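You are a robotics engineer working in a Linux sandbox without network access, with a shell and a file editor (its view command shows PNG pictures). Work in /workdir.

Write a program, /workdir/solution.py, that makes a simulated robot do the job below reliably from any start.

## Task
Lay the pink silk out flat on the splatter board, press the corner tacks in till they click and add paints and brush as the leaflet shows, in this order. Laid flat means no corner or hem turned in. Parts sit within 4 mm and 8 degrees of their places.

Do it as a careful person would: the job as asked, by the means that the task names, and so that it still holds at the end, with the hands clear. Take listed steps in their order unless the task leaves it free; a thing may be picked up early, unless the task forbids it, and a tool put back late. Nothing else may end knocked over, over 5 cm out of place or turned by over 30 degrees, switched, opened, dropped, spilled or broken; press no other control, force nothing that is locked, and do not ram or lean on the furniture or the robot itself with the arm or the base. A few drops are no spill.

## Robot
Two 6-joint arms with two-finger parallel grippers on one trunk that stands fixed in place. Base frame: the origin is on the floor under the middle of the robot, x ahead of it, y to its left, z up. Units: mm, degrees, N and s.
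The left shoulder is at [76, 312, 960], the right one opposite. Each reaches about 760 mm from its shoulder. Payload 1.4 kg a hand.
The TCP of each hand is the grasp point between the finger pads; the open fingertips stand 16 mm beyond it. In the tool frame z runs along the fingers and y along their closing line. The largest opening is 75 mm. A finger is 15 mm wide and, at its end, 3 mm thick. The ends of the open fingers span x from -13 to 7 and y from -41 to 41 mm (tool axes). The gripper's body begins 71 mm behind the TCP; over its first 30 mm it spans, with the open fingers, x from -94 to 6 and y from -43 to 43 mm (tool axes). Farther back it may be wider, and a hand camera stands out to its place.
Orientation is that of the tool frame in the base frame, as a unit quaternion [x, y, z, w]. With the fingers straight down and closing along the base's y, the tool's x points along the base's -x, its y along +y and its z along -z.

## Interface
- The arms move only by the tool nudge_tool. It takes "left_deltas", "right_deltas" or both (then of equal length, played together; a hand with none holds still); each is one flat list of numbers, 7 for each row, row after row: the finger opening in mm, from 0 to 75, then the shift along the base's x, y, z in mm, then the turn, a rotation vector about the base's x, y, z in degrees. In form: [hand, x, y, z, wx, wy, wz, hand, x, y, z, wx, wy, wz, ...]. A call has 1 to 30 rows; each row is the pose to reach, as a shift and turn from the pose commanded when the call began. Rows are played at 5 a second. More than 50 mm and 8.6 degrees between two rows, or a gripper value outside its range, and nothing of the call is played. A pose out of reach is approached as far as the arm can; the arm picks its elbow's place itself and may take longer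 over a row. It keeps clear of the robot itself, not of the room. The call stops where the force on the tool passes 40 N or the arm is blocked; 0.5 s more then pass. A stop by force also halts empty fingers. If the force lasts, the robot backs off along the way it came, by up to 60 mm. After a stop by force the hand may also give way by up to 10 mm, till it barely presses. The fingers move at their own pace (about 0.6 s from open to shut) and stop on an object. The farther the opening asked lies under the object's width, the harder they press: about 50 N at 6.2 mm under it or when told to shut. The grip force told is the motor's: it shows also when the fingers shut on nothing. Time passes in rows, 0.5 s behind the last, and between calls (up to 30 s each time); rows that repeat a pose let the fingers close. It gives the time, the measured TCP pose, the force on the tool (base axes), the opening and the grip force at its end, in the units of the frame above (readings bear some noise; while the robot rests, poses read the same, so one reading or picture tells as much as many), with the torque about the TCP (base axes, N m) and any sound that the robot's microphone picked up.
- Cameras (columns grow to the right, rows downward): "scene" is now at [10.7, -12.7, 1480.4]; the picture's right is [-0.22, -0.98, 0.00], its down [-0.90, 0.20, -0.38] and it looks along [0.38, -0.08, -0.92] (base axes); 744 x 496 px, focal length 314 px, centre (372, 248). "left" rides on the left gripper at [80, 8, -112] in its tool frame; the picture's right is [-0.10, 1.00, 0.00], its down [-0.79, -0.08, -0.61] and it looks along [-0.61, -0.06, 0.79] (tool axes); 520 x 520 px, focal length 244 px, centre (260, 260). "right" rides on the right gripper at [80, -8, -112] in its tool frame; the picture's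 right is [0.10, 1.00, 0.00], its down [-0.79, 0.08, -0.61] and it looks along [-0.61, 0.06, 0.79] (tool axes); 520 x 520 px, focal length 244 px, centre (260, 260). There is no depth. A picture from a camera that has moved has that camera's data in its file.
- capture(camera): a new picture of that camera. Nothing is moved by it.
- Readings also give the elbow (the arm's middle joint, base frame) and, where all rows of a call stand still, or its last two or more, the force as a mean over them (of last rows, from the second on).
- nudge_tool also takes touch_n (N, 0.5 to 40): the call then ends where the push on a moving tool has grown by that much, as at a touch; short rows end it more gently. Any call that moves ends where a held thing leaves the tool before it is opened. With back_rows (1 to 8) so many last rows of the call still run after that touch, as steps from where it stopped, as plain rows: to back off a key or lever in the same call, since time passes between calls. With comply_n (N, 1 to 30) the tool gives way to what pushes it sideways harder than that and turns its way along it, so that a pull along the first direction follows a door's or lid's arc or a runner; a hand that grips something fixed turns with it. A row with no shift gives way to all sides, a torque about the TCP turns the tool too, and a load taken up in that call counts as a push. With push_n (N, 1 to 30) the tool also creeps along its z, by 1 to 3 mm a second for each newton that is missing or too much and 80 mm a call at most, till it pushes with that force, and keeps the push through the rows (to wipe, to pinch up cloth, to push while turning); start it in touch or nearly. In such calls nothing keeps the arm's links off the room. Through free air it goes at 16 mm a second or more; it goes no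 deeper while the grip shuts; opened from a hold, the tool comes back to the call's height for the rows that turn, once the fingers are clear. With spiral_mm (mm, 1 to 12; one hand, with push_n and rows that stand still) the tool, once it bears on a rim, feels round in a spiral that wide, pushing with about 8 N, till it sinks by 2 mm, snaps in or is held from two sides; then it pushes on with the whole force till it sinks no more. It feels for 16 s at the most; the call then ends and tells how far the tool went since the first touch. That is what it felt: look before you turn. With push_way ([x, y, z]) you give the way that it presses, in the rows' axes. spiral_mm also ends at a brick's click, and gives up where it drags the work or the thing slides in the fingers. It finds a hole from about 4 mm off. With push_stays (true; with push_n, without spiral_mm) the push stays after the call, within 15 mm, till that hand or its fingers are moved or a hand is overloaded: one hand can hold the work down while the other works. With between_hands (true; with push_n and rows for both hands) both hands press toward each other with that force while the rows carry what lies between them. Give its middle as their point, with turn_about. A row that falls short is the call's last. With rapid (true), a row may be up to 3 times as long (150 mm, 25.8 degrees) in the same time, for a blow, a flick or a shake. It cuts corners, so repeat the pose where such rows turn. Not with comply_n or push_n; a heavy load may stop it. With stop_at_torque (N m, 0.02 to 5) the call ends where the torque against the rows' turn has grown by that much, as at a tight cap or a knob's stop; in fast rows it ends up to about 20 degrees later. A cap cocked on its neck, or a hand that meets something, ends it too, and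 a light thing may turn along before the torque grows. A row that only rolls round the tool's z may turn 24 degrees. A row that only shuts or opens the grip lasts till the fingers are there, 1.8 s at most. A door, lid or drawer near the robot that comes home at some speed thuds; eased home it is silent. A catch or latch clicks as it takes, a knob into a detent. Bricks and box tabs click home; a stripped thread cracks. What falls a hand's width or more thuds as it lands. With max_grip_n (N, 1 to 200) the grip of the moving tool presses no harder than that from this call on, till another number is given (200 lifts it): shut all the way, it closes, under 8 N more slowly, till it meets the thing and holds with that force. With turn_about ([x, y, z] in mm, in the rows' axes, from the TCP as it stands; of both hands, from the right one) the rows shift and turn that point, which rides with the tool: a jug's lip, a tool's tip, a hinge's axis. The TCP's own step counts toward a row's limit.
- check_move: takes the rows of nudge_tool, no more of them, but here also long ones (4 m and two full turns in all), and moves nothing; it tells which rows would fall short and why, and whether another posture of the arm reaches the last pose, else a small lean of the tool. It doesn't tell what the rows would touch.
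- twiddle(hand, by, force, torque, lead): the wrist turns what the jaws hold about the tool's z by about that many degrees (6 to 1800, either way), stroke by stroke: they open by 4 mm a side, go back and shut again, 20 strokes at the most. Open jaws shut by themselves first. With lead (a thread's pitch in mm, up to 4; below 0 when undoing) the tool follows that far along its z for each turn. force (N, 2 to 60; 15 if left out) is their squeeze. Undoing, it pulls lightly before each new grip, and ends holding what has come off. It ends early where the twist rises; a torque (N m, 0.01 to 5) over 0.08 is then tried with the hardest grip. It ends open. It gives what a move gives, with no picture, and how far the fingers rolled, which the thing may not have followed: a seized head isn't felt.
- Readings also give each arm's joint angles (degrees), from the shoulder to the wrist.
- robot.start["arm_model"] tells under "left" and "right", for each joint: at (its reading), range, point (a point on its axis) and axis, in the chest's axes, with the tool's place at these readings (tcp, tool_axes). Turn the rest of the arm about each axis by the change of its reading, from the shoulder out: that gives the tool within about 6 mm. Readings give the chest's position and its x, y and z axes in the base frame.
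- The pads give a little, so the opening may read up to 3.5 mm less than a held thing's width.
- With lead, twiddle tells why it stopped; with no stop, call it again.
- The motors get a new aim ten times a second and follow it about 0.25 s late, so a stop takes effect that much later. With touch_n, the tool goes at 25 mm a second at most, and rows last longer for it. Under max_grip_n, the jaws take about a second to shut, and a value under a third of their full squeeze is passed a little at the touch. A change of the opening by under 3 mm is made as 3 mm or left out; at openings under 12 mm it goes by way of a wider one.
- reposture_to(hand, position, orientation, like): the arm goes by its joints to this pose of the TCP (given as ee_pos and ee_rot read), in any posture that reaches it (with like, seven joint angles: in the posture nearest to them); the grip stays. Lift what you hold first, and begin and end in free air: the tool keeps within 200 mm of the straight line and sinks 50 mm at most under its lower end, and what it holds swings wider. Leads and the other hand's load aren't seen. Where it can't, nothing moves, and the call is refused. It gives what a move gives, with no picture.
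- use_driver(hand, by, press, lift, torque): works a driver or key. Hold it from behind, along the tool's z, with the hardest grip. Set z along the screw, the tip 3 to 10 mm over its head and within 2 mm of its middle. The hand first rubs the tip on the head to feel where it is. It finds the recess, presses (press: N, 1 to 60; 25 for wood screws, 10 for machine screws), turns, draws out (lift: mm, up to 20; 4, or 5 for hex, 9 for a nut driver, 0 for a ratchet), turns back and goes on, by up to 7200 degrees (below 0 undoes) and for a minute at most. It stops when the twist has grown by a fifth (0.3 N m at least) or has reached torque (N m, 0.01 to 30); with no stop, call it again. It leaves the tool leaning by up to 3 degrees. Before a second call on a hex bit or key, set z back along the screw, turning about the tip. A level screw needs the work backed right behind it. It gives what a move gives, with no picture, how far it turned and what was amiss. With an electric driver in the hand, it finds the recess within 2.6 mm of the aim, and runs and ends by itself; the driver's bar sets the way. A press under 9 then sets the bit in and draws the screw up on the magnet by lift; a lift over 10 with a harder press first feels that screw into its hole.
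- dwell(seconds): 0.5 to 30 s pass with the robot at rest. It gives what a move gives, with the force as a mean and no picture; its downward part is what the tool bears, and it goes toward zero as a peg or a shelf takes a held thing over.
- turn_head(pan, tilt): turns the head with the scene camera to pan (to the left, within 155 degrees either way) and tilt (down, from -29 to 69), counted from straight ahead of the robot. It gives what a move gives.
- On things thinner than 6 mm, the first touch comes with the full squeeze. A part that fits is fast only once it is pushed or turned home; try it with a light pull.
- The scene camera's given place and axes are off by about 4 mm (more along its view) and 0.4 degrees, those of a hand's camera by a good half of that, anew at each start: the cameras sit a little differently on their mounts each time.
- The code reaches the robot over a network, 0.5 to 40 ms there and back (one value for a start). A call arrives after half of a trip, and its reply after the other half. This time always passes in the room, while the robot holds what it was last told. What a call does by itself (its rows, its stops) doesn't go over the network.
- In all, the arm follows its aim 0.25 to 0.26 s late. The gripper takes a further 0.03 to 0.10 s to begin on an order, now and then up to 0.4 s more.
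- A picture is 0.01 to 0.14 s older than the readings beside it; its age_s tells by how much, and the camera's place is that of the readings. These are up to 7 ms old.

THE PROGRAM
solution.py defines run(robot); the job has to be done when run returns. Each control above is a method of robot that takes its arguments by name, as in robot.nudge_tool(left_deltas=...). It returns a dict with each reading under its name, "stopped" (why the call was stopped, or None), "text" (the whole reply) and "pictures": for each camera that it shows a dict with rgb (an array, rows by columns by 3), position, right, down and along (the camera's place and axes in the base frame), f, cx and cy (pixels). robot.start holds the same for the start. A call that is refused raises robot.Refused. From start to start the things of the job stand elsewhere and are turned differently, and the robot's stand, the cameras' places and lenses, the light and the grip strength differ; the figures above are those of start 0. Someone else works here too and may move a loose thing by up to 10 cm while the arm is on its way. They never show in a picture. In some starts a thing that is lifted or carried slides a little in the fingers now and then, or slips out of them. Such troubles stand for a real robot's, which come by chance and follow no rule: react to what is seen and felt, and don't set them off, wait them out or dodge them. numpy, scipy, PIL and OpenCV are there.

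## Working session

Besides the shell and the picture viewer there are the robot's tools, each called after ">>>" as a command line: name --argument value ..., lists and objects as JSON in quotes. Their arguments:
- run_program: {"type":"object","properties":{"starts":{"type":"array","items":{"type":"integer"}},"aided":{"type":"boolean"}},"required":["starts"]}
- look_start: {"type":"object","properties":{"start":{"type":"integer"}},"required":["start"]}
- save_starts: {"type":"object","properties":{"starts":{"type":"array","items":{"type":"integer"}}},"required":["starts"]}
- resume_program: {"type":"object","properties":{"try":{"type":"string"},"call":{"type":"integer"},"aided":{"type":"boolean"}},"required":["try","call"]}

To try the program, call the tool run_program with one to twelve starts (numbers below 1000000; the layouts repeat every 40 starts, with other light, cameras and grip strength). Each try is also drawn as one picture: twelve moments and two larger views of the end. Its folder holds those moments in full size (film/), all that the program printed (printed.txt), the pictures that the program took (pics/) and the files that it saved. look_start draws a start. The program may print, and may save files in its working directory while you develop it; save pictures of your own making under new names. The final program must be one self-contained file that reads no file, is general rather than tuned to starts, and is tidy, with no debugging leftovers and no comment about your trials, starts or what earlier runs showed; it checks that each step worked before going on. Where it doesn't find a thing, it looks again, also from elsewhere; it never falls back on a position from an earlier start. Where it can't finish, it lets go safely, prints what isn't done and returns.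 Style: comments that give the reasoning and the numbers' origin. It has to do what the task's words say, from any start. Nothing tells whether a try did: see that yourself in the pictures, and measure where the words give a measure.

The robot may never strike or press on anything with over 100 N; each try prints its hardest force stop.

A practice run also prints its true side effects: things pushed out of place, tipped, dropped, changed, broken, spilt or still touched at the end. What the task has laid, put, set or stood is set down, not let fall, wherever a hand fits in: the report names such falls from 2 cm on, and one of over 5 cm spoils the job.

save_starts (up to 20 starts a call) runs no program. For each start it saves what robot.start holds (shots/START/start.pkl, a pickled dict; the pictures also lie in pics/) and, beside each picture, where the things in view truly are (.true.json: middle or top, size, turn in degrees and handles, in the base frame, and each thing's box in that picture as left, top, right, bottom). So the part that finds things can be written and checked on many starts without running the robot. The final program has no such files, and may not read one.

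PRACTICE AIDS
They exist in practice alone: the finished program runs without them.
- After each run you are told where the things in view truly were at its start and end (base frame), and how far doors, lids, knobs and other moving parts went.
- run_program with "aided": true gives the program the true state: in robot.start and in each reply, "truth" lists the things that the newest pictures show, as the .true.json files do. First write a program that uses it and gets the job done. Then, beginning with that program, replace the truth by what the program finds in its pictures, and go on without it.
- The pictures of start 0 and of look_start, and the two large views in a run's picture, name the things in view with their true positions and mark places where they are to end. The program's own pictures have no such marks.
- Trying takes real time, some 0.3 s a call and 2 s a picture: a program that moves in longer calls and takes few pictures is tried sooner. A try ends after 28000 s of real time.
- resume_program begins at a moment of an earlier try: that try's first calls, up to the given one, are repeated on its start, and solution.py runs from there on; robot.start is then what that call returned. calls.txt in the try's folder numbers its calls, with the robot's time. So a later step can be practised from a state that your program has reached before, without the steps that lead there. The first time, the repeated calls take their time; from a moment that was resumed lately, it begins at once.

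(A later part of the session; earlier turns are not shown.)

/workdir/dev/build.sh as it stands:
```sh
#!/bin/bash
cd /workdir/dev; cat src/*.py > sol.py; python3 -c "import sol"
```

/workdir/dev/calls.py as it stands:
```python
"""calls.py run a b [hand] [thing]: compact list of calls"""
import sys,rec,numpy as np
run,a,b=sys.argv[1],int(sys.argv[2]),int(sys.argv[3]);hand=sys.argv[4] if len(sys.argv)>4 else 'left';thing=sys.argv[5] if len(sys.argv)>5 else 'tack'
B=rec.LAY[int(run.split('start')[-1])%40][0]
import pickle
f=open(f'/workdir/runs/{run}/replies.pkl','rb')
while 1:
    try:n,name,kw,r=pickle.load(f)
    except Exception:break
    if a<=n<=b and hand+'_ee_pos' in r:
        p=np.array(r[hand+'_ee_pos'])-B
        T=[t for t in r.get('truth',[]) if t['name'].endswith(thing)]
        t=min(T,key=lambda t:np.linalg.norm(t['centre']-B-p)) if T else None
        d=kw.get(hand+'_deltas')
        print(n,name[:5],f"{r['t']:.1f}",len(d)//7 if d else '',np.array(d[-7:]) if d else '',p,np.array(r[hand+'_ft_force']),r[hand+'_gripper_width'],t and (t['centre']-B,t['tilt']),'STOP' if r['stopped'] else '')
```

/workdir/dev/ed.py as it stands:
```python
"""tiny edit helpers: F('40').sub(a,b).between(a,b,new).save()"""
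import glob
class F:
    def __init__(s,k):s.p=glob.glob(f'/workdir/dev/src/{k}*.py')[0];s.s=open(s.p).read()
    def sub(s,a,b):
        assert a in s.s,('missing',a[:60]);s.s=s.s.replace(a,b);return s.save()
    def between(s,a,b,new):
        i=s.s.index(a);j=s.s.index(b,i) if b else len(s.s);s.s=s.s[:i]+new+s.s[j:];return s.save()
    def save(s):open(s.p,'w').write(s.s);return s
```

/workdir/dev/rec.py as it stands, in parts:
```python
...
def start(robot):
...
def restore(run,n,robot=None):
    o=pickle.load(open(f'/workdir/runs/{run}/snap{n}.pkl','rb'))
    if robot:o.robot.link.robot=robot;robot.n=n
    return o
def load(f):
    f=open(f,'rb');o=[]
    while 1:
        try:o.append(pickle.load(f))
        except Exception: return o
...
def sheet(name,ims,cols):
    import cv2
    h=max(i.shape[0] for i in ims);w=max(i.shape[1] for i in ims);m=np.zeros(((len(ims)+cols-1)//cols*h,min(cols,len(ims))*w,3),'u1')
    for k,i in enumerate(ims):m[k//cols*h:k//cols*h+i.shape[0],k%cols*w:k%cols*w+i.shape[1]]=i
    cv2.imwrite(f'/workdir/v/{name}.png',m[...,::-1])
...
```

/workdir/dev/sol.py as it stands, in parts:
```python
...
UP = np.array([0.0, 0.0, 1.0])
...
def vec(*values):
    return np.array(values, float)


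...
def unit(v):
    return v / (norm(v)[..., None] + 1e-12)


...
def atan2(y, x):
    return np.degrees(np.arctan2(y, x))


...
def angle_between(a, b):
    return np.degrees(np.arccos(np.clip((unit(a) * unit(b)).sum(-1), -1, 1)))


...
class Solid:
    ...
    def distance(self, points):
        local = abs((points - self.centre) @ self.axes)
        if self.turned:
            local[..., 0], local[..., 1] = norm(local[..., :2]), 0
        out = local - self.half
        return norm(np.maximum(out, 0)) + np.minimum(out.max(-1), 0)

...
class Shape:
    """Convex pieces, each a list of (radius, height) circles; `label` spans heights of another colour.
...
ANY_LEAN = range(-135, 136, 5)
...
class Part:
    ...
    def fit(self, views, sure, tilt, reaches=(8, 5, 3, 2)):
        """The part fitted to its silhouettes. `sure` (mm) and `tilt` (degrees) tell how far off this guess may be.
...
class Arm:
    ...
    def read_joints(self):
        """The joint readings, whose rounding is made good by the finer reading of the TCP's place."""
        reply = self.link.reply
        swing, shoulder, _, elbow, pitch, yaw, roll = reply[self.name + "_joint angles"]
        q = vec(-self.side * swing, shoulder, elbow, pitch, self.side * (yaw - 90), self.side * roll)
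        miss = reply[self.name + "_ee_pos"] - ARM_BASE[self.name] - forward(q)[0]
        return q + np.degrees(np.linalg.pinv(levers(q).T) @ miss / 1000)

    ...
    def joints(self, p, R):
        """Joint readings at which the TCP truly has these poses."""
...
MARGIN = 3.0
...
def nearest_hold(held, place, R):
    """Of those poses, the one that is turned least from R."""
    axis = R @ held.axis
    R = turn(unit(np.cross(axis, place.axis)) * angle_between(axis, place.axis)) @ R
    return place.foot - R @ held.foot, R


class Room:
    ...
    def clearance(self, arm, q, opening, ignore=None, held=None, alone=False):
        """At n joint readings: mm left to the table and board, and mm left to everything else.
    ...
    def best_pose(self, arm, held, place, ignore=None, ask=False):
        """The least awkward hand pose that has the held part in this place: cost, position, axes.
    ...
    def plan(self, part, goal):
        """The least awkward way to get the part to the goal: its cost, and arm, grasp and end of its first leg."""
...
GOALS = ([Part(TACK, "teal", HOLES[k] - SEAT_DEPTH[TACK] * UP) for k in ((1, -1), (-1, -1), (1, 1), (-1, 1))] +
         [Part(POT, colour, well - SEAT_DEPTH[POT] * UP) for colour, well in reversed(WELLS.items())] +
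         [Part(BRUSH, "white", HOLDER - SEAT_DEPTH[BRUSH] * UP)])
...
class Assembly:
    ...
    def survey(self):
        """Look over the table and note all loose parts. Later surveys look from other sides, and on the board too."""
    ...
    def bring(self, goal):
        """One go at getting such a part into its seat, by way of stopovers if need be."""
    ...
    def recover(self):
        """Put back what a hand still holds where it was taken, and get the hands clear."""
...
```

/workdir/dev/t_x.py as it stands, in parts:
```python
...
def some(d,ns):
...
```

```bash
cd /workdir/dev; cat > /tmp/e.py <<'EOF'
from ed import F
F('40').sub('''            usual = np.clip(surprise, -1, 1)
''','''            usual = surprise / max(abs(surprise).max(), 1)
''')
F('50').sub('''            cost[fits] = np.where(left.min(1) > -MARGIN, tight + twist, np.inf)
''','''            # With the elbow under 35 degrees, a millimetre outward swings it so far that the hand bobs up and down.
            stretch = (np.maximum(45 - q[..., 2].min(0), 0) / 3) ** 2
            cost[fits] = np.where(left.min(1) > -MARGIN, tight + twist + stretch, np.inf)
''')
F('30').sub('''POT = Shape([[(17.5, 0.5), (18, 40)]], 40, [(29, 4, 36, ANY_LEAN, 0), (31, 11, 36, ANY_LEAN, 0.7)], label=(5, 27))
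''','''# Taken by its very lid, a far pot lets the hand lean out farthest before the camera meets the table.
POT = Shape([[(17.5, 0.5), (18, 40)]], 40,
            [(29, 4, 36, ANY_LEAN, 0), (31, 11, 36, ANY_LEAN, 0.7), (35, 11, 36, (58, 60, 62, 64), 3)], label=(5, 27))
''')
EOF
PYTHONPATH=. python3 /tmp/e.py; ./build.sh; ls ../runs/041_start78/snap*; cat > /tmp/t.py <<'EOF'
import rec,sol,glob,pickle,numpy as np
from sol import *
a=pickle.load(open(glob.glob('/workdir/runs/041_start78/snap*')[0],'rb'));room=a.room
room.placed=GOALS[:7]
for x in (200,230,250,263,271,280,290):
    p=Part(POT,'yellow',vec(x,334,-20));room.loose=[p]
    c,arm,held,place=room.plan(p,GOALS[7])
    cc,pp,R=room.best_pose(arm,held,p,p);q=arm.joints(pp,R)
    print(x,round(c,1),arm.name,atan2(-held.axis[0],-held.axis[2]).round(),held.foot,place.centre,q,room.clearance(arm,q[None],55,p,alone=True))
EOF
PYTHONPATH=. python3 /tmp/t.py; sed -n '/def fit(/,/def seam/p' src/30_parts.py; grep -n 'silk\|slid\|pinch' ../runs/041_start60/out.txt | cut -c1-190 | awk 'NR<14 || NR%6<2' | head -50
```

```text
../runs/041_start78/snap187.pkl
    def fit(self, views, sure, tilt, reaches=(8, 5, 3, 2)):
        """The part fitted to its silhouettes. `sure` (mm) and `tilt` (degrees) tell how far off this guess may be.

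        Blur swells or shrinks a silhouette by up to a pixel, so each view has that as a further unknown.
        The result's quality is the share of the silhouette that shows where it should.
        """
        part, change = self.at(self.foot, self.axis), np.zeros(6 + len(views))
        prior = np.diag(np.r_[np.broadcast_to(sure, 3), np.broadcast_to(tilt, 3), [0.5] * len(views)] ** -2.0)
        for reach in reaches:
            J, miss, plain = [], [], []
            for view, swell in zip(views, np.eye(len(views))):
                points, normal, offset, strength = part.edges(view, reach)
                nudged = view.project(points + 0.01 * np.eye(3)[:, None])
                slope = ((nudged - view.project(points)) * normal).sum(-1).T * 100
                J.append(np.hstack([slope, np.radians(np.cross(points - part.centre, slope)),
                                    np.tile(swell, (len(points), 1))]))
                miss, plain = np.r_[miss, offset], np.r_[plain, strength]
            if len(miss) < 12:
                break
            J, step = np.vstack(J), 0 * change
            for _ in range(5):
                weight = ramp(plain, 0.15, 0.5) / (1 + ((miss - J @ step) * 4 / reach) ** 2)
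                step = np.linalg.solve(J.T * weight @ J + prior, J.T @ (weight * miss) - prior @ change)
            change[:6] += step[:6]
            axis = turn(step[3:6]) @ part.axis
            part = self.at(part.centre + step[:3] - axis * self.shape.length / 2, axis)
            part.quality = np.mean((plain > 0.3) & (abs(miss - J @ step) < 1))
        return part

    def fit_at_rest(self, views, sure, reaches=(8, 5, 3, 2)):
        """The same for a part that rests on something: only a tack has much choice in its height and slant."""
        height, slant = (4, 8) if self.shape is TACK else (1.5, 0.5)
        return self.fit(views, (sure, sure, height), (slant, slant, 3 if self.shape is BRUSH else 20), reaches)

    def fit_in_hand(self, views):
        """The best fit for a held part, which may have slid down or swung round in the fingers."""
        tries = [self.at(self.foot - drop * UP, self.axis).fit(views, 3, 3, (6, 4, 2)) for drop in (0, 7, 14, 21)]
        tries += [self.fit(views, 1.5, 2, (4, 3, 2)), self.fit(views, 8, 15, (14, 10, 6, 3, 2))]
        # The farther it is to have moved, the better that has to explain the pictures.
        return max(tries, key=lambda part: 80 * part.quality - norm(part.centre - self.centre)
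                   - angle_between(part.axis, self.axis))

    def fit_anyhow(self, views):
        """The best fit from all the ways in which a tack or a pot can lie about here."""
        # A tack stands on its pin, leans on pin and disc, or lies on disc and head; a pot stands or lies.
        poses = [(UP, 0)] + [(sin(tilt) * heading(way) + cos(tilt) * UP, 0)
                             for tilt in (TACK_TILTS if self.shape is TACK else (90,)) for way in range(0, 360, 60)]
        # A tack may also be stuck in the table up to its neck. Of equal fits, the plainer pose wins.
        poses += [(UP, 22)] * (self.shape is TACK)
        tries = [self.resting(self.centre, axis, ground(self.centre) - sunk).fit_at_rest(views, 15, (8, 5, 2))
                 for axis, sunk in poses]
        best = max(tries, key=lambda part: part.quality + 0.1 * part.axis[2] - 0.2 * part.stuck)
        best = best.fit_at_rest(views, 5, (3, 2, 2))
        if self.shape is POT and ground(best.centre) == 0 and best.quality < 0.7:
            # On the rim of a well it may be cocked at any slant.
            cocked = [self.resting(self.centre, unit(heading(way) + UP), -8).fit(views, 10, 20, (10, 8, 5, 3, 2))
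                      for way in range(0, 360, 60)]
            best = max(cocked + [best], key=lambda part: part.quality + 0.15 * (part is best))
        return best

    def seam(self, views):
1:[51 107s] silk lack [152. 114.] T[[-11 -239 -20] [2 -369 -20] [-107 -401 -20] [-103 -188 -18]] 0.43 top35
2:[57 117s] pinch [ -87.7 -216.9  -20. ] 57.35 1.5
3:[90 188s] silk lack [ 39. -11.] T[[80 -41 0] [93 -173 -1] [-148 -118 0] [-90 120 1]] 0.88 top22
4:[99 204s] slid right [66.7 10.9] [24.4 52. ]
5:[123 260s] silk lack [25.  3.] T[[109 7 0] [137 -121 0] [-109 -95 0] [-72 150 1]] 0.88 top19
6:[133 275s] slid right [-84.7 -72.5] [-58.9 -43.5]
7:[157 328s] silk lack [9. 4.] T[[109 12 0] [71 -184 -20] [-171 -139 -1] [-117 103 1]] 0.98 top17
8:[165 344s] slid left [60.3 25.5] [32.6 50.3]
9:[189 399s] silk lack [-16.  -1.] T[[148 73 0] [114 -144 0] [-130 -105 1] [-89 139 1]] 0.99 top16
10:[200 415s] slid left [-71.3 114.2] [-33.8 -16.1]
11:[224 469s] silk lack [-1.1 -4. ] short [-7.  -0.  -7.7  0.7  7.1 -1.9  7.   2. ] miss 9.0 T[[118 122 0] [116 -125 0] [-131 -123 1] [-130 124 1]] 1.0 top4
12:[231 481s] slid left [93.9 99.1] [7. 2.]
13:[255 536s] silk lack [-1.6 -2.6] short [-2.3  7.   3.4 -8.2  3.4 -0.6 -3.7  1. ] miss 9.1 T[[130 122 0] [119 -126 0] [-128 -115 1] [-117 133 1]] 1.0 top3
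18:[330 682s] slid left [ 96.6 101.3] [4.5 2.1]
19:[354 737s] silk lack [-2.5 -2. ] short [ 3.4  2.2  1.4 -2.6 -2.7  2.4 -2.3 -1.6] miss 4.0 T[[127 127 0] [127 -121 0] [-121 -122 1] [-121 126 1]] 0.99 top3
24:[432 880s] slid right [-101.4 -100.6] [-0.9 -1.2]
25:[456 934s] silk lack [-3.3 -2. ] short [-3.8 -5.8 -5.6  4.2  4.  -3.8  5.2  5.6] miss 6.8 T[[119 120 0] [120 -127 0] [-128 -130 1] [-128 118 1]] 0.99 top4Traceback (most recent call last):
  File "/tmp/t.py", line 1, in <module>
    import rec,sol,glob,pickle,numpy as np
  File "/workdir/dev/rec.py", line 4, in <module>
    import sol
  File "/workdir/dev/sol.py", line 9, in <module>
    import cv2
ModuleNotFoundError: No module named 'cv2'
```

```bash
cd /workdir/dev; python3 - < /tmp/t.py; grep -n 'silk\|slid\|pinch' ../runs/041_start60/out.txt | cut -c1-190 | sed -n '13,$p'; for r in ../runs/041*; do echo $r $(grep -c slid $r/out.txt); done
```

```text
200 4.4 left 40.0 [19.9  0.  34.7] [-119.   198.     9.5] [-9.4 67.5 51.7 16.7 -1.7  1.6] (array([22.2]), array([87.2]))
230 4.6 left 50.0 [22.2  0.  22.6] [-119.   198.     9.5] [-8.9 70.4 53.4  2.  -2.2  1.3] (array([15.5]), array([90.3]))
250 5.0 left 55.0 [23.8  0.  20.6] [-119.   198.     9.5] [-8.6 73.4 50.8 -3.4 -2.5  1.2] (array([9.7]), array([93.5]))
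263 5.3 left 55.0 [25.4  0.  28.8] [-119.   198.     9.5] [-8.4 75.2 45.6 -0.  -2.6  1.1] (array([15.7]), array([99.3]))
271 6.4 left 60.0 [26.8  0.  26.5] [-119.   198.     9.5] [-8.2 74.8 50.5 -9.5 -2.8  1.1] (array([2.1]), array([98.9]))
280 6.8 left 60.0 [26.8  0.  26.5] [-119.   198.     9.5] [-8.1 78.  43.6 -5.9 -2.9  1.1] (array([2.1]), array([103.1]))
290 21.9 left 60.0 [26.8  0.  26.5] [-119.   198.     9.5] [-7.9 82.8 33.6 -0.8 -3.1  1. ] (array([2.]), array([108.2]))
13:[255 536s] silk lack [-1.6 -2.6] short [-2.3  7.   3.4 -8.2  3.4 -0.6 -3.7  1. ] miss 9.1 T[[130 122 0] [119 -126 0] [-128 -115 1] [-117 133 1]] 1.0 top3
14:[262 546s] slid right [-103.9  -93.1] [ 2.3 -7. ]
15:[286 599s] silk lack [-3.2 -1.3] short [-0.8 -2.8 -2.8  2.2  1.4 -2.1  1.7  3.2] miss 4.3 T[[123 122 0] [122 -126 0] [-125 -127 1] [-125 121 1]] 1.0 top4
16:[299 615s] slid left [99.  98.8] [-0.9  3.9]
17:[323 670s] silk lack [-2.6 -2.6] short [-0.3 -2.9 -3.9  2.1  0.2 -0.3  4.1  0.8] miss 5.1 T[[120 125 0] [124 -123 0] [-124 -127 1] [-127 121 1]] 1.0 top3
18:[330 682s] slid left [ 96.6 101.3] [4.5 2.1]
19:[354 737s] silk lack [-2.5 -2. ] short [ 3.4  2.2  1.4 -2.6 -2.7  2.4 -2.3 -1.6] miss 4.0 T[[127 127 0] [127 -121 0] [-121 -122 1] [-121 126 1]] 0.99 top3
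20:[366 750s] slid right [-98.2 -99.7] [-2.8 -0.3]
21:[390 804s] silk lack [-2.7 -2. ] short [ 1.   1.7  1.2 -2.9 -0.2  0.2 -1.1  0.2] miss 3.5 T[[126 124 0] [123 -123 0] [-124 -122 1] [-121 126 1]] 1.0 top3
22:[399 815s] slid right [-101.3  -99.7] [-1.2 -0.9]
23:[423 869s] silk lack [-2.6 -2.2] short [ 0.4  1.2  1.2 -2.7  0.1  0.2 -0.8  0.5] miss 3.0 T[[126 124 0] [123 -124 0] [-125 -123 1] [-122 126 1]] 1.0 top4
24:[432 880s] slid right [-101.4 -100.6] [-0.9 -1.2]
25:[456 934s] silk lack [-3.3 -2. ] short [-3.8 -5.8 -5.6  4.2  4.  -3.8  5.2  5.6] miss 6.8 T[[119 120 0] [120 -127 0] [-128 -130 1] [-128 118 1]] 0.99 top4
26:[463 945s] slid left [96.4 96.6] [3.9 5.7]
27:[487 1000s] silk lack [-2.6 -1.1] short [ 1.   0.   1.  -0.3 -1.  -0.8 -1.1  1. ] miss 2.2 T[[126 124 0] [124 -124 0] [-124 -124 1] [-122 124 1]] 1.0 top3
38:[520 1068s] silk lack [-1.9 -1.8] short [ 1.1  0.1  1.1 -0.4 -0.9 -0.9 -1.1  1.1] miss 2.0 T[[126 124 0] [124 -124 0] [-124 -124 1] [-122 124 1]] 1.0 top3
155:[1080 1826s] silk lack [-2.  -0.1] short [ 1.  -0.   1.5  0.2 -1.  -0.8 -1.8  1. ] miss 3.0 T[[126 124 0] [124 -124 0] [-124 -124 1] [-122 124 1]] 1.0 top3
../runs/041_start117 10
../runs/041_start185 11
../runs/041_start60 12
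../runs/041_start61 14
../runs/041_start67 3
../runs/041_start71 6
../runs/041_start72 15
../runs/041_start74 6
../runs/041_start76 10
../runs/041_start78 9
../runs/041_start79 14
../runs/041_start90 12
```

```bash
cd /workdir/dev; cat t_x.py | head -20; cat > /tmp/t.py <<'EOF'
import rec,sol,numpy as np
from sol import *
exec(open('t_x.py').read().split("\nif __name__")[0]) if '__name__' in open('t_x.py').read() else None
EOF
```

```text
import rec,sol,cv2,pickle
from sol import *
def some(d,ns):
    rep={}
    f=open(d+'/replies.pkl','rb')
    while 1:
        try:r=pickle.load(f)
        except Exception:break
        if r[0] in ns:rep[r[0]]=r[3]
        if r[0]>max(ns):break
    o={}
    for x in rec.load(d+'/views.pkl'):
        if x['n'] in rep:
            v=sol.View(rep[x['n']]['pictures'][x['cam']],x['p'],x['R']);v.free=np.unpackbits(x['free'])[:v.free.size].reshape(v.free.shape).astype('f4');v.x=x;v.gain=x.get('gain',v.gain);v.n=x['n'];v.solids=rec.solids(int(d.split('start')[-1].split('_')[0]));o[x['n']]=v
    return o
if __name__=='__main__':
  ims=[]
  for d,ns in (('034_start60',[82,137]),('034_start61',[406])):
    for n,v in some('../runs/'+d,ns).items():
        s=Silk([v]);print(n,v.gain,s.miss,s.lacks,s.shortfalls.ravel())
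```

```bash
cd /workdir/dev; python3 - <<'EOF'
import rec,sol,numpy as np
from sol import *
from t_x import some
V=some('../runs/041_start78',[529,532,591,594,634,674,717,722,802,842,887]);ims=[]
for n,v in V.items():
    true=vec(263,334,-20) if n<540 else vec(271,335,-20)
    p=Part(POT,'yellow',true+(1,0,-.8))
    s=f'{n} board {v.x["board"]} cam {v.p} local {v.x["local"]} '
    for z in (1,3,8):
        a=p.fit([v],(8,8,z),2);s+=f' | {a.foot-true} t{angle_between(a.axis,UP):.0f} q{a.quality:.2f}'
    print(s)
    if n in(529,532,594):ims.append(v.rgb)
rec.sheet('a',ims,3)
EOF
grep -h 'before pick' ../runs/041*/out.txt | awk '{print}' | sed 's/.*err \[\([^]]*\)\].*/\1/' | awk '{if ($1>4||$1<-4||$2>4||$2<-4) print}' | head -40; grep -h 'before pick' ../runs/041*/out.txt | wc -l
```

```text
529 board False cam [119.5 341.2  64.5] local [ 0. -0.  0.]  | [ 4.7  1.  -1. ] t2 q0.94 | [ 5.   0.9 -1.1] t1 q0.94 | [ 5.1  1.  -1.1] t1 q0.95
532 board False cam [123.  341.6  41.7] local [ 0. -0.  0.]  | [11.2 -1.6  0.6] t1 q0.93 | [ 9.2 -1.4  1.2] t1 q0.91 | [ 8.9 -1.3  1.3] t1 q0.88
591 board False cam [126.3 356.5  65.1] local [ 0. -0.  0.]  | [ 6.5 -0.3 -0.9] t1 q0.94 | [ 6.7 -0.2 -1. ] t1 q0.97 | [ 6.8 -0.2 -1. ] t1 q0.97
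594 board False cam [133.2 354.6  35.3] local [ 0. -0.  0.]  | [ 5.8 -1.  -2. ] t6 q0.87 | [ 8.1 -1.2 -2.6] t6 q0.86 | [ 8.3 -1.2 -2.8] t5 q0.86
634 board False cam [128.8 354.9  66. ] local [ 0. -0. -0.]  | [ 6.1 -0.2 -1.2] t2 q0.95 | [ 7.3 -0.6 -1.7] t1 q0.94 | [ 5.6 -0.3 -1.2] t0 q0.94
674 board False cam [126.7 355.1  66.5] local [0. 0. 0.]  | [ 6.6 -0.7 -1. ] t2 q0.94 | [ 7.  -0.8 -1.2] t1 q0.94 | [ 7.3 -0.8 -1.3] t1 q0.94
717 board False cam [120.9 357.4  49.2] local [ 0. -0. -0.]  | [ 5.8 -0.4 -1. ] t1 q0.83 | [ 5.8 -0.7 -1. ] t0 q0.93 | [ 5.6 -0.7 -1. ] t0 q0.93
722 board False cam [126.8 355.6  29. ] local [ 0. -0. -0.]  | [ 6.8 -0.4 -1.2] t3 q0.86 | [ 6.9 -0.3 -1.2] t3 q0.86 | [ 6.8 -0.3 -1.2] t3 q0.88
802 board False cam [124.8 353.6  65.5] local [-0. -0.  0.]  | [ 4.8 -0.9 -1.2] t1 q0.95 | [ 3.4 -0.9 -0.9] t1 q0.95 | [ 3.5 -0.9 -1. ] t1 q0.95
842 board False cam [127.  354.3  65.2] local [ 0. -0. -0.]  | [ 5.  -0.5 -1.1] t1 q0.97 | [ 5.6 -0.7 -1.4] t1 q0.95 | [ 5.8 -0.8 -1.5] t1 q0.96
887 board False cam [126.1 354.9  59.7] local [ 0. -0.  0.]  | [ 8.4 -1.6 -0.2] t1 q0.98 | [ 7.4 -1.4  0.2] t1 q0.97 | [ 7.1 -1.3  0.3] t2 q0.97
-22.7  18.2   3.6
-43.   80.3   3.5
 5.2  0.9 -1. 
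11.4 -1.4  0.6
 7.2 -0.9 -1.4
 9.1 -1.6 -2.4
 6.3 -0.4 -1. 
 6.7 -0.9 -0.8
 5.2 -0.4 -0.9
 7.9 -0.7 -1.3
 8.1 -0.9 -0.5
 5.2 -0.7 -1. 
 8.9 -1.7 -0.2
-59.1  40.2  -0.6
245
```

View /workdir/v/a.png

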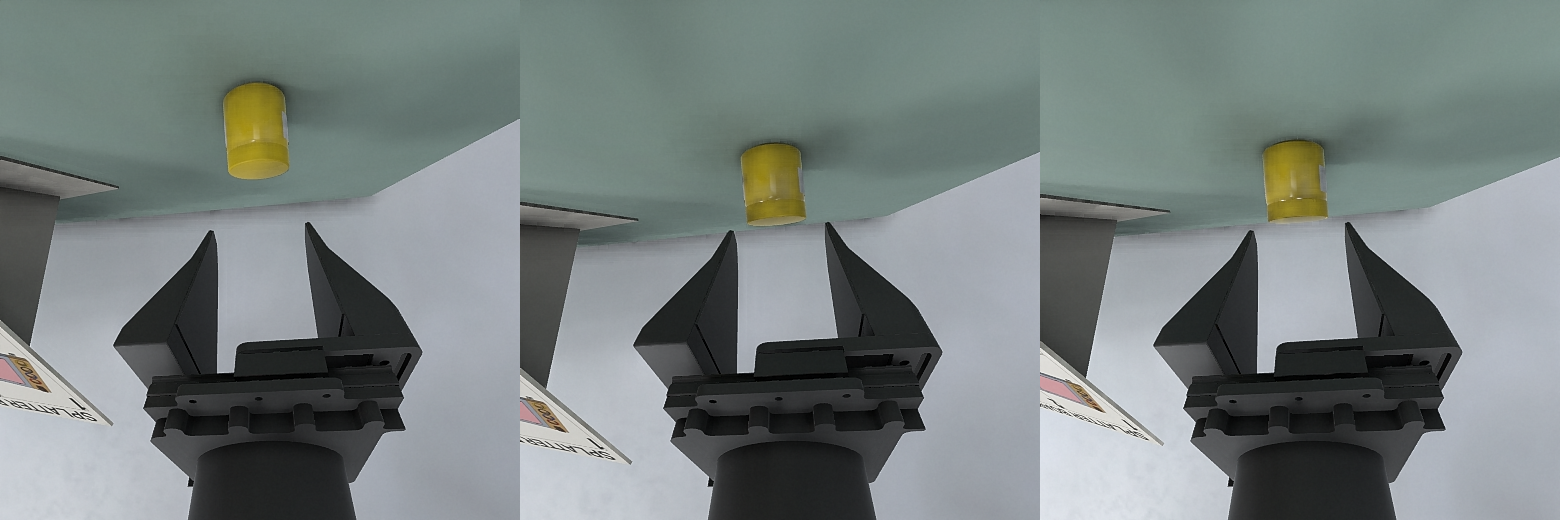

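```bash
cd /workdir/dev; python3 - <<'EOF'
from ed import F
F('70').sub('''            part.foot, part.axis = seen.foot, seen.axis
            p, R = nearest_hold(held, part, R)
''','''            # One picture tells the way to a part well, but a pixel of its width is 3 mm of its distance.
            ray = unit(seen.centre - view.p)
            farther = ray @ (seen.centre - part.centre)
            part.foot, part.axis = seen.foot + ray * (np.clip(farther, -2, 2) - farther), seen.axis
            p, R = nearest_hold(held, part, R)
''')
EOF
./build.sh; cat > stub_resume.py <<'EOF'
import sys,traceback; sys.path.insert(0,'/workdir/dev')
import rec,sol
def run(robot):
    robot=rec.start(robot)
    try:
        a=rec.restore('041_start78',187,robot);a.robot.link.reply=robot.start;robot.n=625
        for arm in a.robot.arms: arm.q=arm.read_joints();arm.command=arm.q+arm.droop
        a.room.placed=sol.GOALS[:7]
        for _ in range(3):
          try:
            a.recover();a.survey()
            a.bring(sol.GOALS[7]);break
          except sol.Trouble as t:sol.log('TROUBLE',t)
    except Exception: sol.log(traceback.format_exc()[-700:])
EOF
cp stub_resume.py ../solution.py; sed -n 622,628p ../runs/041_start78/calls.txt | cut -c1-100
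```

```text
622 836.0 s capture
623 840.2 s nudge_tool
624 840.2 s capture
625 854.0 s nudge_tool
626 854.0 s capture
627 859.5 s nudge_tool
628 859.6 s capture
```

>>> resume_program --try "041_start78" --call 625 --aided true

```text
start 78: the program ran to its end; ended at 915 s after 53 calls; force stops 0; side effects: none; picture: runs/042_start78/film.png
truly, at the start (base frame, mm): pink silk middle [463.0, -441.0, 757.0], its own corners [[489.0, -379.0, 740.0], [502.0, -509.0, 740.0], [393.0, -541.0, 740.0], [397.0, -328.0, 742.0]], 43% lying open; splatter board top [500.0, -140.0, 760.0], turned -90.0 degrees; red paint pot middle [353.0, 331.0, 760.0], turned -125.0 degrees; blue paint pot middle [481.0, 233.0, 760.0], turned 65.0 degrees; black paint pot middle [542.0, 234.0, 760.0], turned -26.0 degrees; yellow paint pot middle [763.0, 194.0, 760.0], turned 94.0 degrees; white splatter brush middle [568.0, 311.0, 754.0], turned -95.0 degrees; silk tack middle [461.0, 124.0, 756.0], turned -1.0 degrees; silk tack middle [607.0, 226.0, 759.0], turned 18.0 degrees; silk tack middle [354.0, 129.0, 759.0], turned -67.0 degrees; silk tack middle [549.0, 128.0, 756.0], turned -134.0 degrees; tack block middle [390.0, 205.0, 749.0], turned -90.0 degrees; brush rest middle [562.0, 312.0, 747.0], turned -95.0 degrees
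truly, at the end (base frame, mm): pink silk middle [500.0, -140.0, 760.0], its own corners [[625.0, -17.0, 760.0], [622.0, -265.0, 760.0], [375.0, -262.0, 760.0], [379.0, -14.0, 761.0]], 100% lying open; splatter board top [500.0, -140.0, 760.0], turned -90.0 degrees; red paint pot middle [556.0, 58.0, 769.0], turned -144.0 degrees; blue paint pot middle [497.0, 59.0, 769.0], turned 65.0 degrees; black paint pot middle [439.0, 57.0, 769.0], turned -21.0 degrees; yellow paint pot middle [380.0, 58.0, 769.0], turned 94.0 degrees; white splatter brush middle [568.0, 311.0, 754.0], turned -95.0 degrees; silk tack middle [369.0, -45.0, 768.0], turned -5.0 degrees; silk tack middle [631.0, -235.0, 768.0], turned -152.0 degrees; silk tack middle [631.0, -45.0, 768.0], turned -179.0 degrees; tack block middle [390.0, 205.0, 749.0], turned -90.0 degrees; brush rest middle [562.0, 312.0, 747.0], turned -95.0 degrees
```

```bash
cd /workdir; dev/o '042*' 170 14; python3 dev/calls.py 042_start78 650 664 left 'yellow paint pot'; echo; grep -B7 -A3 "TROUBLE out of" runs/041_start72/out.txt | cut -c1-180;  python3 dev/calls.py 041_start72 494 510 left 'red paint pot'; echo; sed -n '/^\[490/,/^\[700/p' runs/041_start61/out.txt | grep -v 'pot\|brush\|rise' | cut -c1-170
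```

```text
== 042_start78
[636 866s] found <brush [69.2 451.1 -6.4] tilt 90@-5 q0.97 err [1.2 0.1 -0.4] t90>
[636 866s] found <yellow pot [271.3 334.6 -0.4] tilt 0@-101 q0.98 err [0.3 -0.4 -0.4] t0>
[640 878s] examined 2 <yellow pot [272.3 334.5 -1.6] tilt 0@-111 q0.85 err [1.3 -0.5 -1.6] t0> [0.9 -0. -1.2]
[640 878s] plan 7.24 left 60.0 [-119. 198. 9.5] [0. 0. 1.]
[643 882s] before pick <yellow pot [273.9 334.8 -1.3] tilt 0@-151 q0.94 err [2.9 -0.2 -1.3] t0> [1.7 0.2 0.3]
[648 886s] before pick <yellow pot [277.1 334. 0.3] tilt 2@169 q0.90 err [6.1 -1. 0.3] t0> [3.7 -1. 1.6]
[654 891s] gripped 34.6 [2. -0.3 3. ] <yellow pot [276.1 334.1 0.5] tilt 2@169 q0.98 err [5.1 0.1 0.5] t0>
[662 903s] held <yellow pot [-120.1 193.7 58.9] tilt 1@111 q0.94 err [0.9 0.7 -0.1] t2> 34.6 2
[665 904s] held <yellow pot [-120.5 198.2 30.6] tilt 0@-11 q0.92 err [0.5 0.2 0.6] t3> 34.6 2
[672 911s] down [-0.3 -0.1 -1. ] [0.5 -0.3 2.4] <yellow pot [-119.3 198. 8.5] tilt 0@-39 q0.00 err [-0.3 -0. -1.5] t2>
[678 915s] seated <yellow pot [-118.5 198.4 8.5] tilt 1@172 q0.96 err [1.5 0.4 -0.5] t0>
650 nudge 887.5 1 [55.   5.5  6.5  6.3  0.1 -1.1  1.1] [262.7 335.   36.5] [ 1.1 -0.5 -0.7] 54.7 (array([271., 335.,   0.]), 0) 
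651 nudge 888.2 1 [55.  -1.9 -0.9 -4.1 -0.3  0.8 -0.6] [262.1 332.7  33.1] [-4.   1.   0.8] 54.7 (array([271., 335.,   0.]), 0) 
652 nudge 889.0 1 [55.   0.5  2.7 13.7  0.2 -0.6  0.6] [259.2 335.   28.5] [-0.6  0.4  0.1] 54.7 (array([271., 335.,   0.]), 0) 
653 nudge 889.7 1 [55.   7.3 -2.  15.5 -0.5 -2.2 -0.5] [262.9 333.7  36.4] [-4.   0.7  0.6] 54.7 (array([271., 335.,   0.]), 0) 
654 nudge 891.2 1 [0. 0. 0. 0. 0. 0. 0.] [264.1 334.3  38.5] [ 0.9 -0.1 -0.9] 34.6 (array([271., 334.,   0.]), 0) 
655 nudge 892.3 3 [ 0.  -6.7 -3.4  4.8  0.9  1.8 -0.3] [257.3 333.   39.2] [ 2.8 -0.6 -1.6] 34.6 (array([263., 336.,   1.]), 2) 
656 nudge 893.6 4 [ 0.   5.8 -1.7 52.9 -0.3 -2.2  0.1] [263.5 332.   89.9] [-2.6  1.2 -1.6] 34.6 (array([271., 335.,  51.]), 1) 
658 nudge 898.0 19 [   0.  -403.8 -148.4  -23.4   -2.8    6.5    0.3] [-134.2  181.2   91.4] [0.1 0.4 0.7] 34.6 (array([-121.,  193.,   59.]), 2) 
659 nudge 902.9   [-134.3  181.4   91.1] [ 0.1 -0.8 -0.4] 34.6 (array([-121.,  193.,   59.]), 2) 
663 nudge 904.4 3 [  0.    3.1   6.1 -27.9   0.9   0.4  -0. ] [-133.   186.9   62.5] [ 0.1 -1.1  0.2] 34.6 (array([-121.,  198.,   30.]), 3) 

[478 679s] pressed 18 [-0.5  0.8 20.3] True <tack [-131.9   96.     5.3] tilt 0@-48 q0.00 err [-0.9  1.  -2.7] t1>
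[484 684s] seated <tack [-131.1   95.2    7.5] tilt 1@117 q0.87 err [-0.1  0.2 -0.5] t0>
[489 695s] examined 2 <red pot [257.1 260.3   0.3] tilt 0@-56 q0.97 err [-0.9 -0.7  0.3] t0> [-0.4  0.3  0.2]
[489 695s] plan 5.71 left 55.0 [ 55.  198.    9.5] [0. 0. 1.]
[493 700s] before pick <red pot [258.8 259.2  -0.3] tilt 0@109 q0.99 err [ 0.8 -1.8 -0.3] t0> [ 1.8 -1.4 -0.5]
[498 703s] before pick <red pot [260.4 258.1  -1.9] tilt 4@-36 q0.82 err [ 2.4 -2.9 -1.9] t0> [ 0.3 -0.1 -1.6]
[501 707s] gripped 35.0 [ 2.  -0.5  0.8] <red pot [260.4 258.1  -1.9] tilt 4@-36 q0.89 err [ 0.4 -2.9 -1.9] t1>
[502 708s] TROUBLE out of the left arm's reach
[507 713s] TROUBLE out of the left arm's reach
[533 753s] seated <tack [130.8 -94.9   7.8] tilt 1@-155 q0.96 err [-0.2  0.1 -0.2] t0>
[533 753s] seated <tack [-130.9  -94.7    7.1] tilt 1@-67 q0.78 err [ 0.1  0.3 -0.9] t0>
[533 753s] seated <tack [130.9  95.    7.6] tilt 0@-129 q0.99 err [-0.1  0.  -0.4] t0>
494 nudge 701.2 2 [ 55.    0.7   0.2 -33.7  -0.4  -0.1   0.1] [251.6 264.8  33.6] [-4.4  1.7  1.5] 54.8 (array([258., 261.,   0.]), 0) 
495 nudge 701.9 1 [55.   4.7 -5.8 20.5 -0.9 -2.3 -0.2] [256.2 261.6  39.8] [ 0.1 -0.3 -0.1] 54.8 (array([258., 261.,   0.]), 0) 
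496 nudge 702.6 1 [55.  -0.8  1.9  0.5  1.  -0.2  0.4] [254.3 262.8  39.6] [ 3.  -0.5 -1. ] 54.8 (array([258., 261.,   0.]), 0) 
497 nudge 703.3 1 [55.  -0.  -4.6  7.3 -0.8 -0.1 -1.1] [253.9 259.9  42.6] [ 0.4 -0.5 -0.8] 54.8 (array([258., 261.,   0.]), 0) 
499 nudge 704.5 3 [ 55.    0.4   1.  -37.7   3.9   4.7   0.7] [257.7 259.8  26.2] [-6.1  1.9  0.5] 54.8 (array([258., 261.,   0.]), 0) 
500 nudge 705.2 1 [55.  -1.6 -1.1 -7.7  0.4  0.7 -0.2] [256.3 258.2  18.3] [0.4 1.  1.1] 54.8 (array([258., 261.,   0.]), 0) 
501 nudge 706.6 1 [0. 0. 0. 0. 0. 0. 0.] [258.  258.   18.7] [-1.   0.4  0.1] 35.0 (array([260., 261.,   0.]), 1) 
502 nudge 707.8 3 [ 0.   3.8  1.8 32.3 -1.2 -0.7  0.3] [254.4 260.5  34.2] [-2.7  1.   0.3] 35.0 (array([255., 261.,  15.]), 1) 
503 nudge 708.5 1 [ 0.   3.8  2.4 -8.6  0.9 -1.3  0.2] [259.2 261.2  36.7] [-1.9  0.6 -0.6] 35.0 (array([260., 261.,  18.]), 1) 
504 nudge 710.0 5 [  0.   -4.4  -2.9 -28.4   0.1   1.   -0.6] [262.6 257.   18.9] [0.3 0.4 2.6] 35.0 (array([265., 259.,   1.]), 2) 
505 nudge 710.9 2 [ 0.  -0.1 -2.2  0.6 -0.1 -0.2 -0.3] [262.1 257.   18.8] [-3.   1.2  1.3] 35.0 (array([264., 259.,   1.]), 2) 
506 nudge 711.8 1 [55.  0.  0.  0.  0.  0.  0.] [261.8 257.   17.9] [-1.9  1.3  0. ] 55.0 (array([265., 259.,   0.]), 0) 
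507 nudge 712.9 3 [55.   3.9 -2.1 44.8 -0.6 -1.2  0.5] [262.6 256.3  47.4] [-0.4  1.3 -0.6] 55.0 (array([265., 259.,   0.]), 0) 
508 nudge 713.8 2 [55.  -0.4 -0.5 -0.5  0.   0.1 -0. ] [260.4 256.6  43.4] [ 2.4  0.8 -1.4] 55.0 (array([265., 259.,   0.]), 0) 
509 nudge 714.7 1 [74.  0.  0.  0.  0.  0.  0.] [260.5 256.   46. ] [ 0.2  0.9 -0.3] 74.0 (array([265., 259.,   0.]), 0) 
510 nudge 715.6 2 [74.   0.2 -1.   3.3 -0.2 -0.1  0. ] [264.9 254.3  62.6] [-0.4 -0.3  0.6] 74.0 (array([265., 259.,   0.]), 0) 

[490 889s] TROUBLE the tack sticks in its block
[517 931s] seated <tack [131.  -95.    7.4] tilt 1@134 q1.00 err [-0.   0.  -0.6] t0>
[517 931s] seated <tack [-131.   -94.8    7.7] tilt 2@98 q0.88 err [-0.   0.2 -0.3] t0>
[521 938s] seated <tack [131.  95.   9.] tilt 0@0 q0.00 err [  0. 190.   1.] t0>
[521 938s] seated <tack [131.  95.   9.] tilt 0@0 q0.00 err [  0. 190.   1.] t0>
[521 938s] seat checked tack 2 False
[521 938s] found <tack [ 53.8 501.3  -5.1] tilt 115@133 q0.80 err [ 0.8 -0.7 -1.1] t114>
[523 951s] silk lack [-2.1 -1.9] short [ 0.5 -1.  -1.9  0.8 -0.8  1.5  1.5 -0.5] miss 3.0 T[[123 125 0] [125 -122 0] [-123 -125 0] [-126 124 1]] 1.0 top3
[527 959s] examined 2 <tack [ 53.4 501.4  -2.4] tilt 115@134 q0.87 err [ 0.4 -0.6  1.6] t114> [-0.4  0.1  2.7]
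[527 959s] plan 24.61 left 90.0 [ 24.  336.   -1.2] [ 0.4 -0.7  0.6]
[531 970s] before pick <tack [ 54.9 501.2  -2.5] tilt 115@134 q0.90 err [ 1.9 -0.8  1.5] t114> [ 1.4 -0.2 -0.1]
[533 971s] before pick <tack [ 54.9 501.7  -2.7] tilt 115@134 q0.87 err [ 1.9 -0.3  1.3] t114> [ 0.1  0.5 -0.3]
[539 976s] gripped 15.3 [4.  1.7 2.6] <tack [ 54.9 501.7  -2.7] tilt 115@134 q0.80 err [-1.1 -1.3  2.3] t113>
[548 992s] held <tack [ 18.5 334.2  45.3] tilt 59@-67 q0.93 err [ 0.5 -0.8  0.3] t58> 15.3 2
[551 994s] held <tack [ 23.  335.3  10.6] tilt 55@-62 q0.84 err [ 0.  -0.7 -0.4] t54> 15.3 2
[558 1000s] down [-2.1  0.5 -0.1] [-1.6  0.   4.7] <tack [ 21.7 336.4  -1.3] tilt 55@-59 q0.00 err [-0.3 -0.6 -0.3] t54>
[567 1016s] examined 2 <tack [  0.9 347.7  -2.9] tilt 35@-141 q0.88 err [-0.1 -0.3  1.1] t35> [-23.1  11.7  -1.7]
[567 1016s] plan 5.81 left 35.0 [131.  95.   9.] [0. 0. 1.]
[571 1024s] before pick <tack [  1.  347.8  -3.3] tilt 35@-141 q0.87 err [ 0.  -0.2  0.7] t35> [-0.   0.2 -0.5]
[576 1027s] before pick <tack [  1.3 348.1  -3.1] tilt 34@-141 q0.94 err [0.3 0.1 0.9] t35> [0.3 0.1 0.1]
[582 1032s] gripped 15.3 [ 0.5  0.4 -1. ] <tack [  1.3 348.1  -3.1] tilt 34@-141 q0.00 err [ 0.3  0.1 -0.1] t36>
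[590 1043s] held <tack [128.9  98.2  68.7] tilt 2@-43 q0.79 err [-0.1 -0.8 -0.3] t2> 15.3 2
[593 1045s] held <tack [133.   93.3  30.7] tilt 0@125 q0.66 err [ 1.  -0.7  0.7] t0> 15.3 2
[602 1053s] down [-0.3  0.2  2.4] [-0.6  0.5  1.4] <tack [130.5  95.2  11.3] tilt 0@-15 q0.00 err [-0.5  0.2 -0.7] t1>
  [606] None heard: snap
[606 1058s] pressed 18 [-2.4  1.7 19. ] True <tack [127.9  96.1   1.5] tilt 2@-24 q0.00 err [-3.1  1.1 -6.5] t1>
[612 1063s] seated <tack [130.9  94.9   7.6] tilt 0@65 q0.86 err [-0.1 -0.1 -0.4] t0>
[612 1063s] TROUBLE no loose tack is to be seen
[639 1106s] seated <tack [130.8 -94.9   7.8] tilt 1@-166 q0.98 err [-0.2  0.1 -0.2] t0>
[639 1106s] seated <tack [-130.8  -94.8    7.4] tilt 1@162 q0.92 err [ 0.2  0.2 -0.6] t0>
[639 1106s] seated <tack [131.   94.9   7.6] tilt 0@-143 q0.93 err [-0.  -0.1 -0.4] t0>
[644 1119s] seated <tack [-131.   95.    9.] tilt 0@0 q0.00 err [  0. 190.   1.] t0>
[644 1119s] seated <tack [-131.   95.    9.] tilt 0@0 q0.00 err [  0. 190.   1.] t0>
[644 1119s] seat checked tack 2 False
[644 1119s] found <tack [-108.5  313.8   16.1] tilt 1@108 q0.94 err [ 0.5 -0.2  0.1] t0>
[646 1132s] silk lack [-1.  -2.1] short [ 1.  -0.8 -1.9  0.7 -0.7  1.6  0.5 -0.5] miss 3.0 T[[123 125 0] [125 -122 0] [-123 -125 0] [-126 124 1]] 1.0 top3
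[650 1142s] examined 2 <tack [-108.6  313.8   15.7] tilt 1@140 q0.85 err [ 0.4 -0.2 -0.3] t0> [-0.1 -0.  -0.3]
[650 1142s] plan 8.45 right 65.0 [-131.   95.    9.] [0. 0. 1.]
[658 1157s] before pick <tack [-109.   314.1   15.7] tilt 1@-132 q0.92 err [ 0.   0.1 -0.3] t0> [-0.3  0.7 -0.1]
[663 1160s] before pick <tack [-108.2  315.    16.2] tilt 0@-117 q0.92 err [0.8 1.  0.2] t0> [0.6 0.7 0.5]
[668 1165s] hold block [-96.1 341.4  -2. ] 22.36 59.0 [-25.2  14.4  16.7]
[673 1173s] gripped 0.0 [0.7 1.  1.5] <tack [-108.2  315.    16.2] tilt 0@-117 q0.94 err [7.8 8.  2.2] t35>
[673 1173s] TROUBLE the tack is not properly in the fingers
[706 1228s] seated <tack [130.6 -95.1   7.7] tilt 1@-130 q1.00 err [-0.4 -0.1 -0.3] t0>
[706 1228s] seated <tack [-131.1  -95.     7.4] tilt 1@-147 q0.72 err [-0.1 -0.  -0.6] t0>
[706 1228s] seated <tack [130.9  94.6   7.6] tilt 1@-143 q0.97 err [-0.1 -0.4 -0.4] t0>
[711 1241s] seated <tack [-131.   95.    9.] tilt 0@0 q0.00 err [  0. 190.   1.] t0>
[711 1241s] seated <tack [-131.   95.    9.] tilt 0@0 q0.00 err [  0. 190.   1.] t0>
[711 1241s] seat checked tack 2 False
[711 1241s] found <tack [-115.9  306.4   14.3] tilt 37@-124 q0.91 err [ 0.1 -0.6  0.3] t35>
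[713 1253s] silk lack [-1.6 -2. ] short [ 1.  -0.9 -1.8  0.8 -0.7  1.6  0.5 -0.5] miss 3.2 T[[123 125 0] [125 -122 0] [-123 -125 0] [-126 124 1]] 1.0 top3
[717 1262s] examined 2 <tack [-116.   306.5   14.5] tilt 35@-122 q0.97 err [ 0.  -0.5  0.5] t35> [-0.1  0.1  0.2]
[717 1262s] plan 3.85 left 10.0 [-131.   95.    9.] [0. 0. 1.]
[722 1272s] before pick <tack [-115.5  306.5   14.5] tilt 35@-123 q1.00 err [ 0.5 -0.5  0.5] t35> [ 0.5 -0.  -0.1]
[727 1275s] before pick <tack [-115.6  306.4   14.4] tilt 35@-122 q1.00 err [ 0.4 -0.6  0.4] t35> [-0.4 -0.2 -0.2]
[730 1278s] gripped 15.3 [-0.5  1.  -0.6] <tack [-115.6  306.4   14.4] tilt 35@-122 q0.91 err [ 0.4 -0.6  0.4] t35>
[738 1288s] held <tack [-137.3   98.    69. ] tilt 2@133 q0.97 err [-0.3 -0.  -0. ] t1> 15.3 2
[741 1289s] held <tack [-132.    91.5   31.6] tilt 0@-156 q1.00 err [-0.   0.5 -0.4] t2> 15.3 2
[754 1300s] down [ 0.1  0.1 -0. ] [0.2 0.4 3.9] <tack [-131.    95.2    9. ] tilt 0@-49 q0.00 err [-0.   0.2 -0. ] t1>
  [757] None heard: snap
[757 1304s] pressed 15 [-1.5  1.7 16. ] True <tack [-131.4   95.6    5.8] tilt 1@-52 q0.00 err [-0.4  0.6 -2.2] t2>
[763 1308s] seated <tack [-130.9   95.     7.6] tilt 0@130 q0.95 err [ 0.1 -0.  -0.4] t0>
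[768 1321s] plan 4.13 left 40.0 [ 55.  198.    9.5] [0. 0. 1.]
[814 1370s] plan 3.68 left 10.0 [ -3.  198.    9.5] [0. 0. 1.]
[861 1421s] plan 3.99 left 30.0 [-61.  198.    9.5] [0. 0. 1.]
[910 1474s] plan 3.57 left 10.0 [-119.   198.     9.5] [0. 0. 1.]
[957 1524s] plan 9.36 left 85.0 [119.  198.   81.5] [0. 0. 1.]
[1020 1608s] seated <tack [130.9 -94.8   7.7] tilt 1@121 q0.99 err [-0.1  0.2 -0.3] t0>
[1020 1608s] seated <tack [-130.9  -94.8    7.6] tilt 2@94 q0.87 err [ 0.1  0.2 -0.4] t0>
[1020 1608s] seated <tack [130.9  95.    7.6] tilt 0@-69 q0.94 err [-0.1  0.  -0.4] t0>
[1020 1608s] seated <tack [-131.    95.     7.7] tilt 0@114 q0.91 err [ 0.   0.  -0.3] t0>
[1022 1621s] silk lack [-2.4 -2. ] short [ 0.7 -1.3 -1.3  0.8 -0.7  1.5  0.7 -0.3] miss 2.6 T[[123 125 0] [125 -122 0] [-123 -125 0] [-126 124 1]] 1.0 top3
The splatter board is set up.
```

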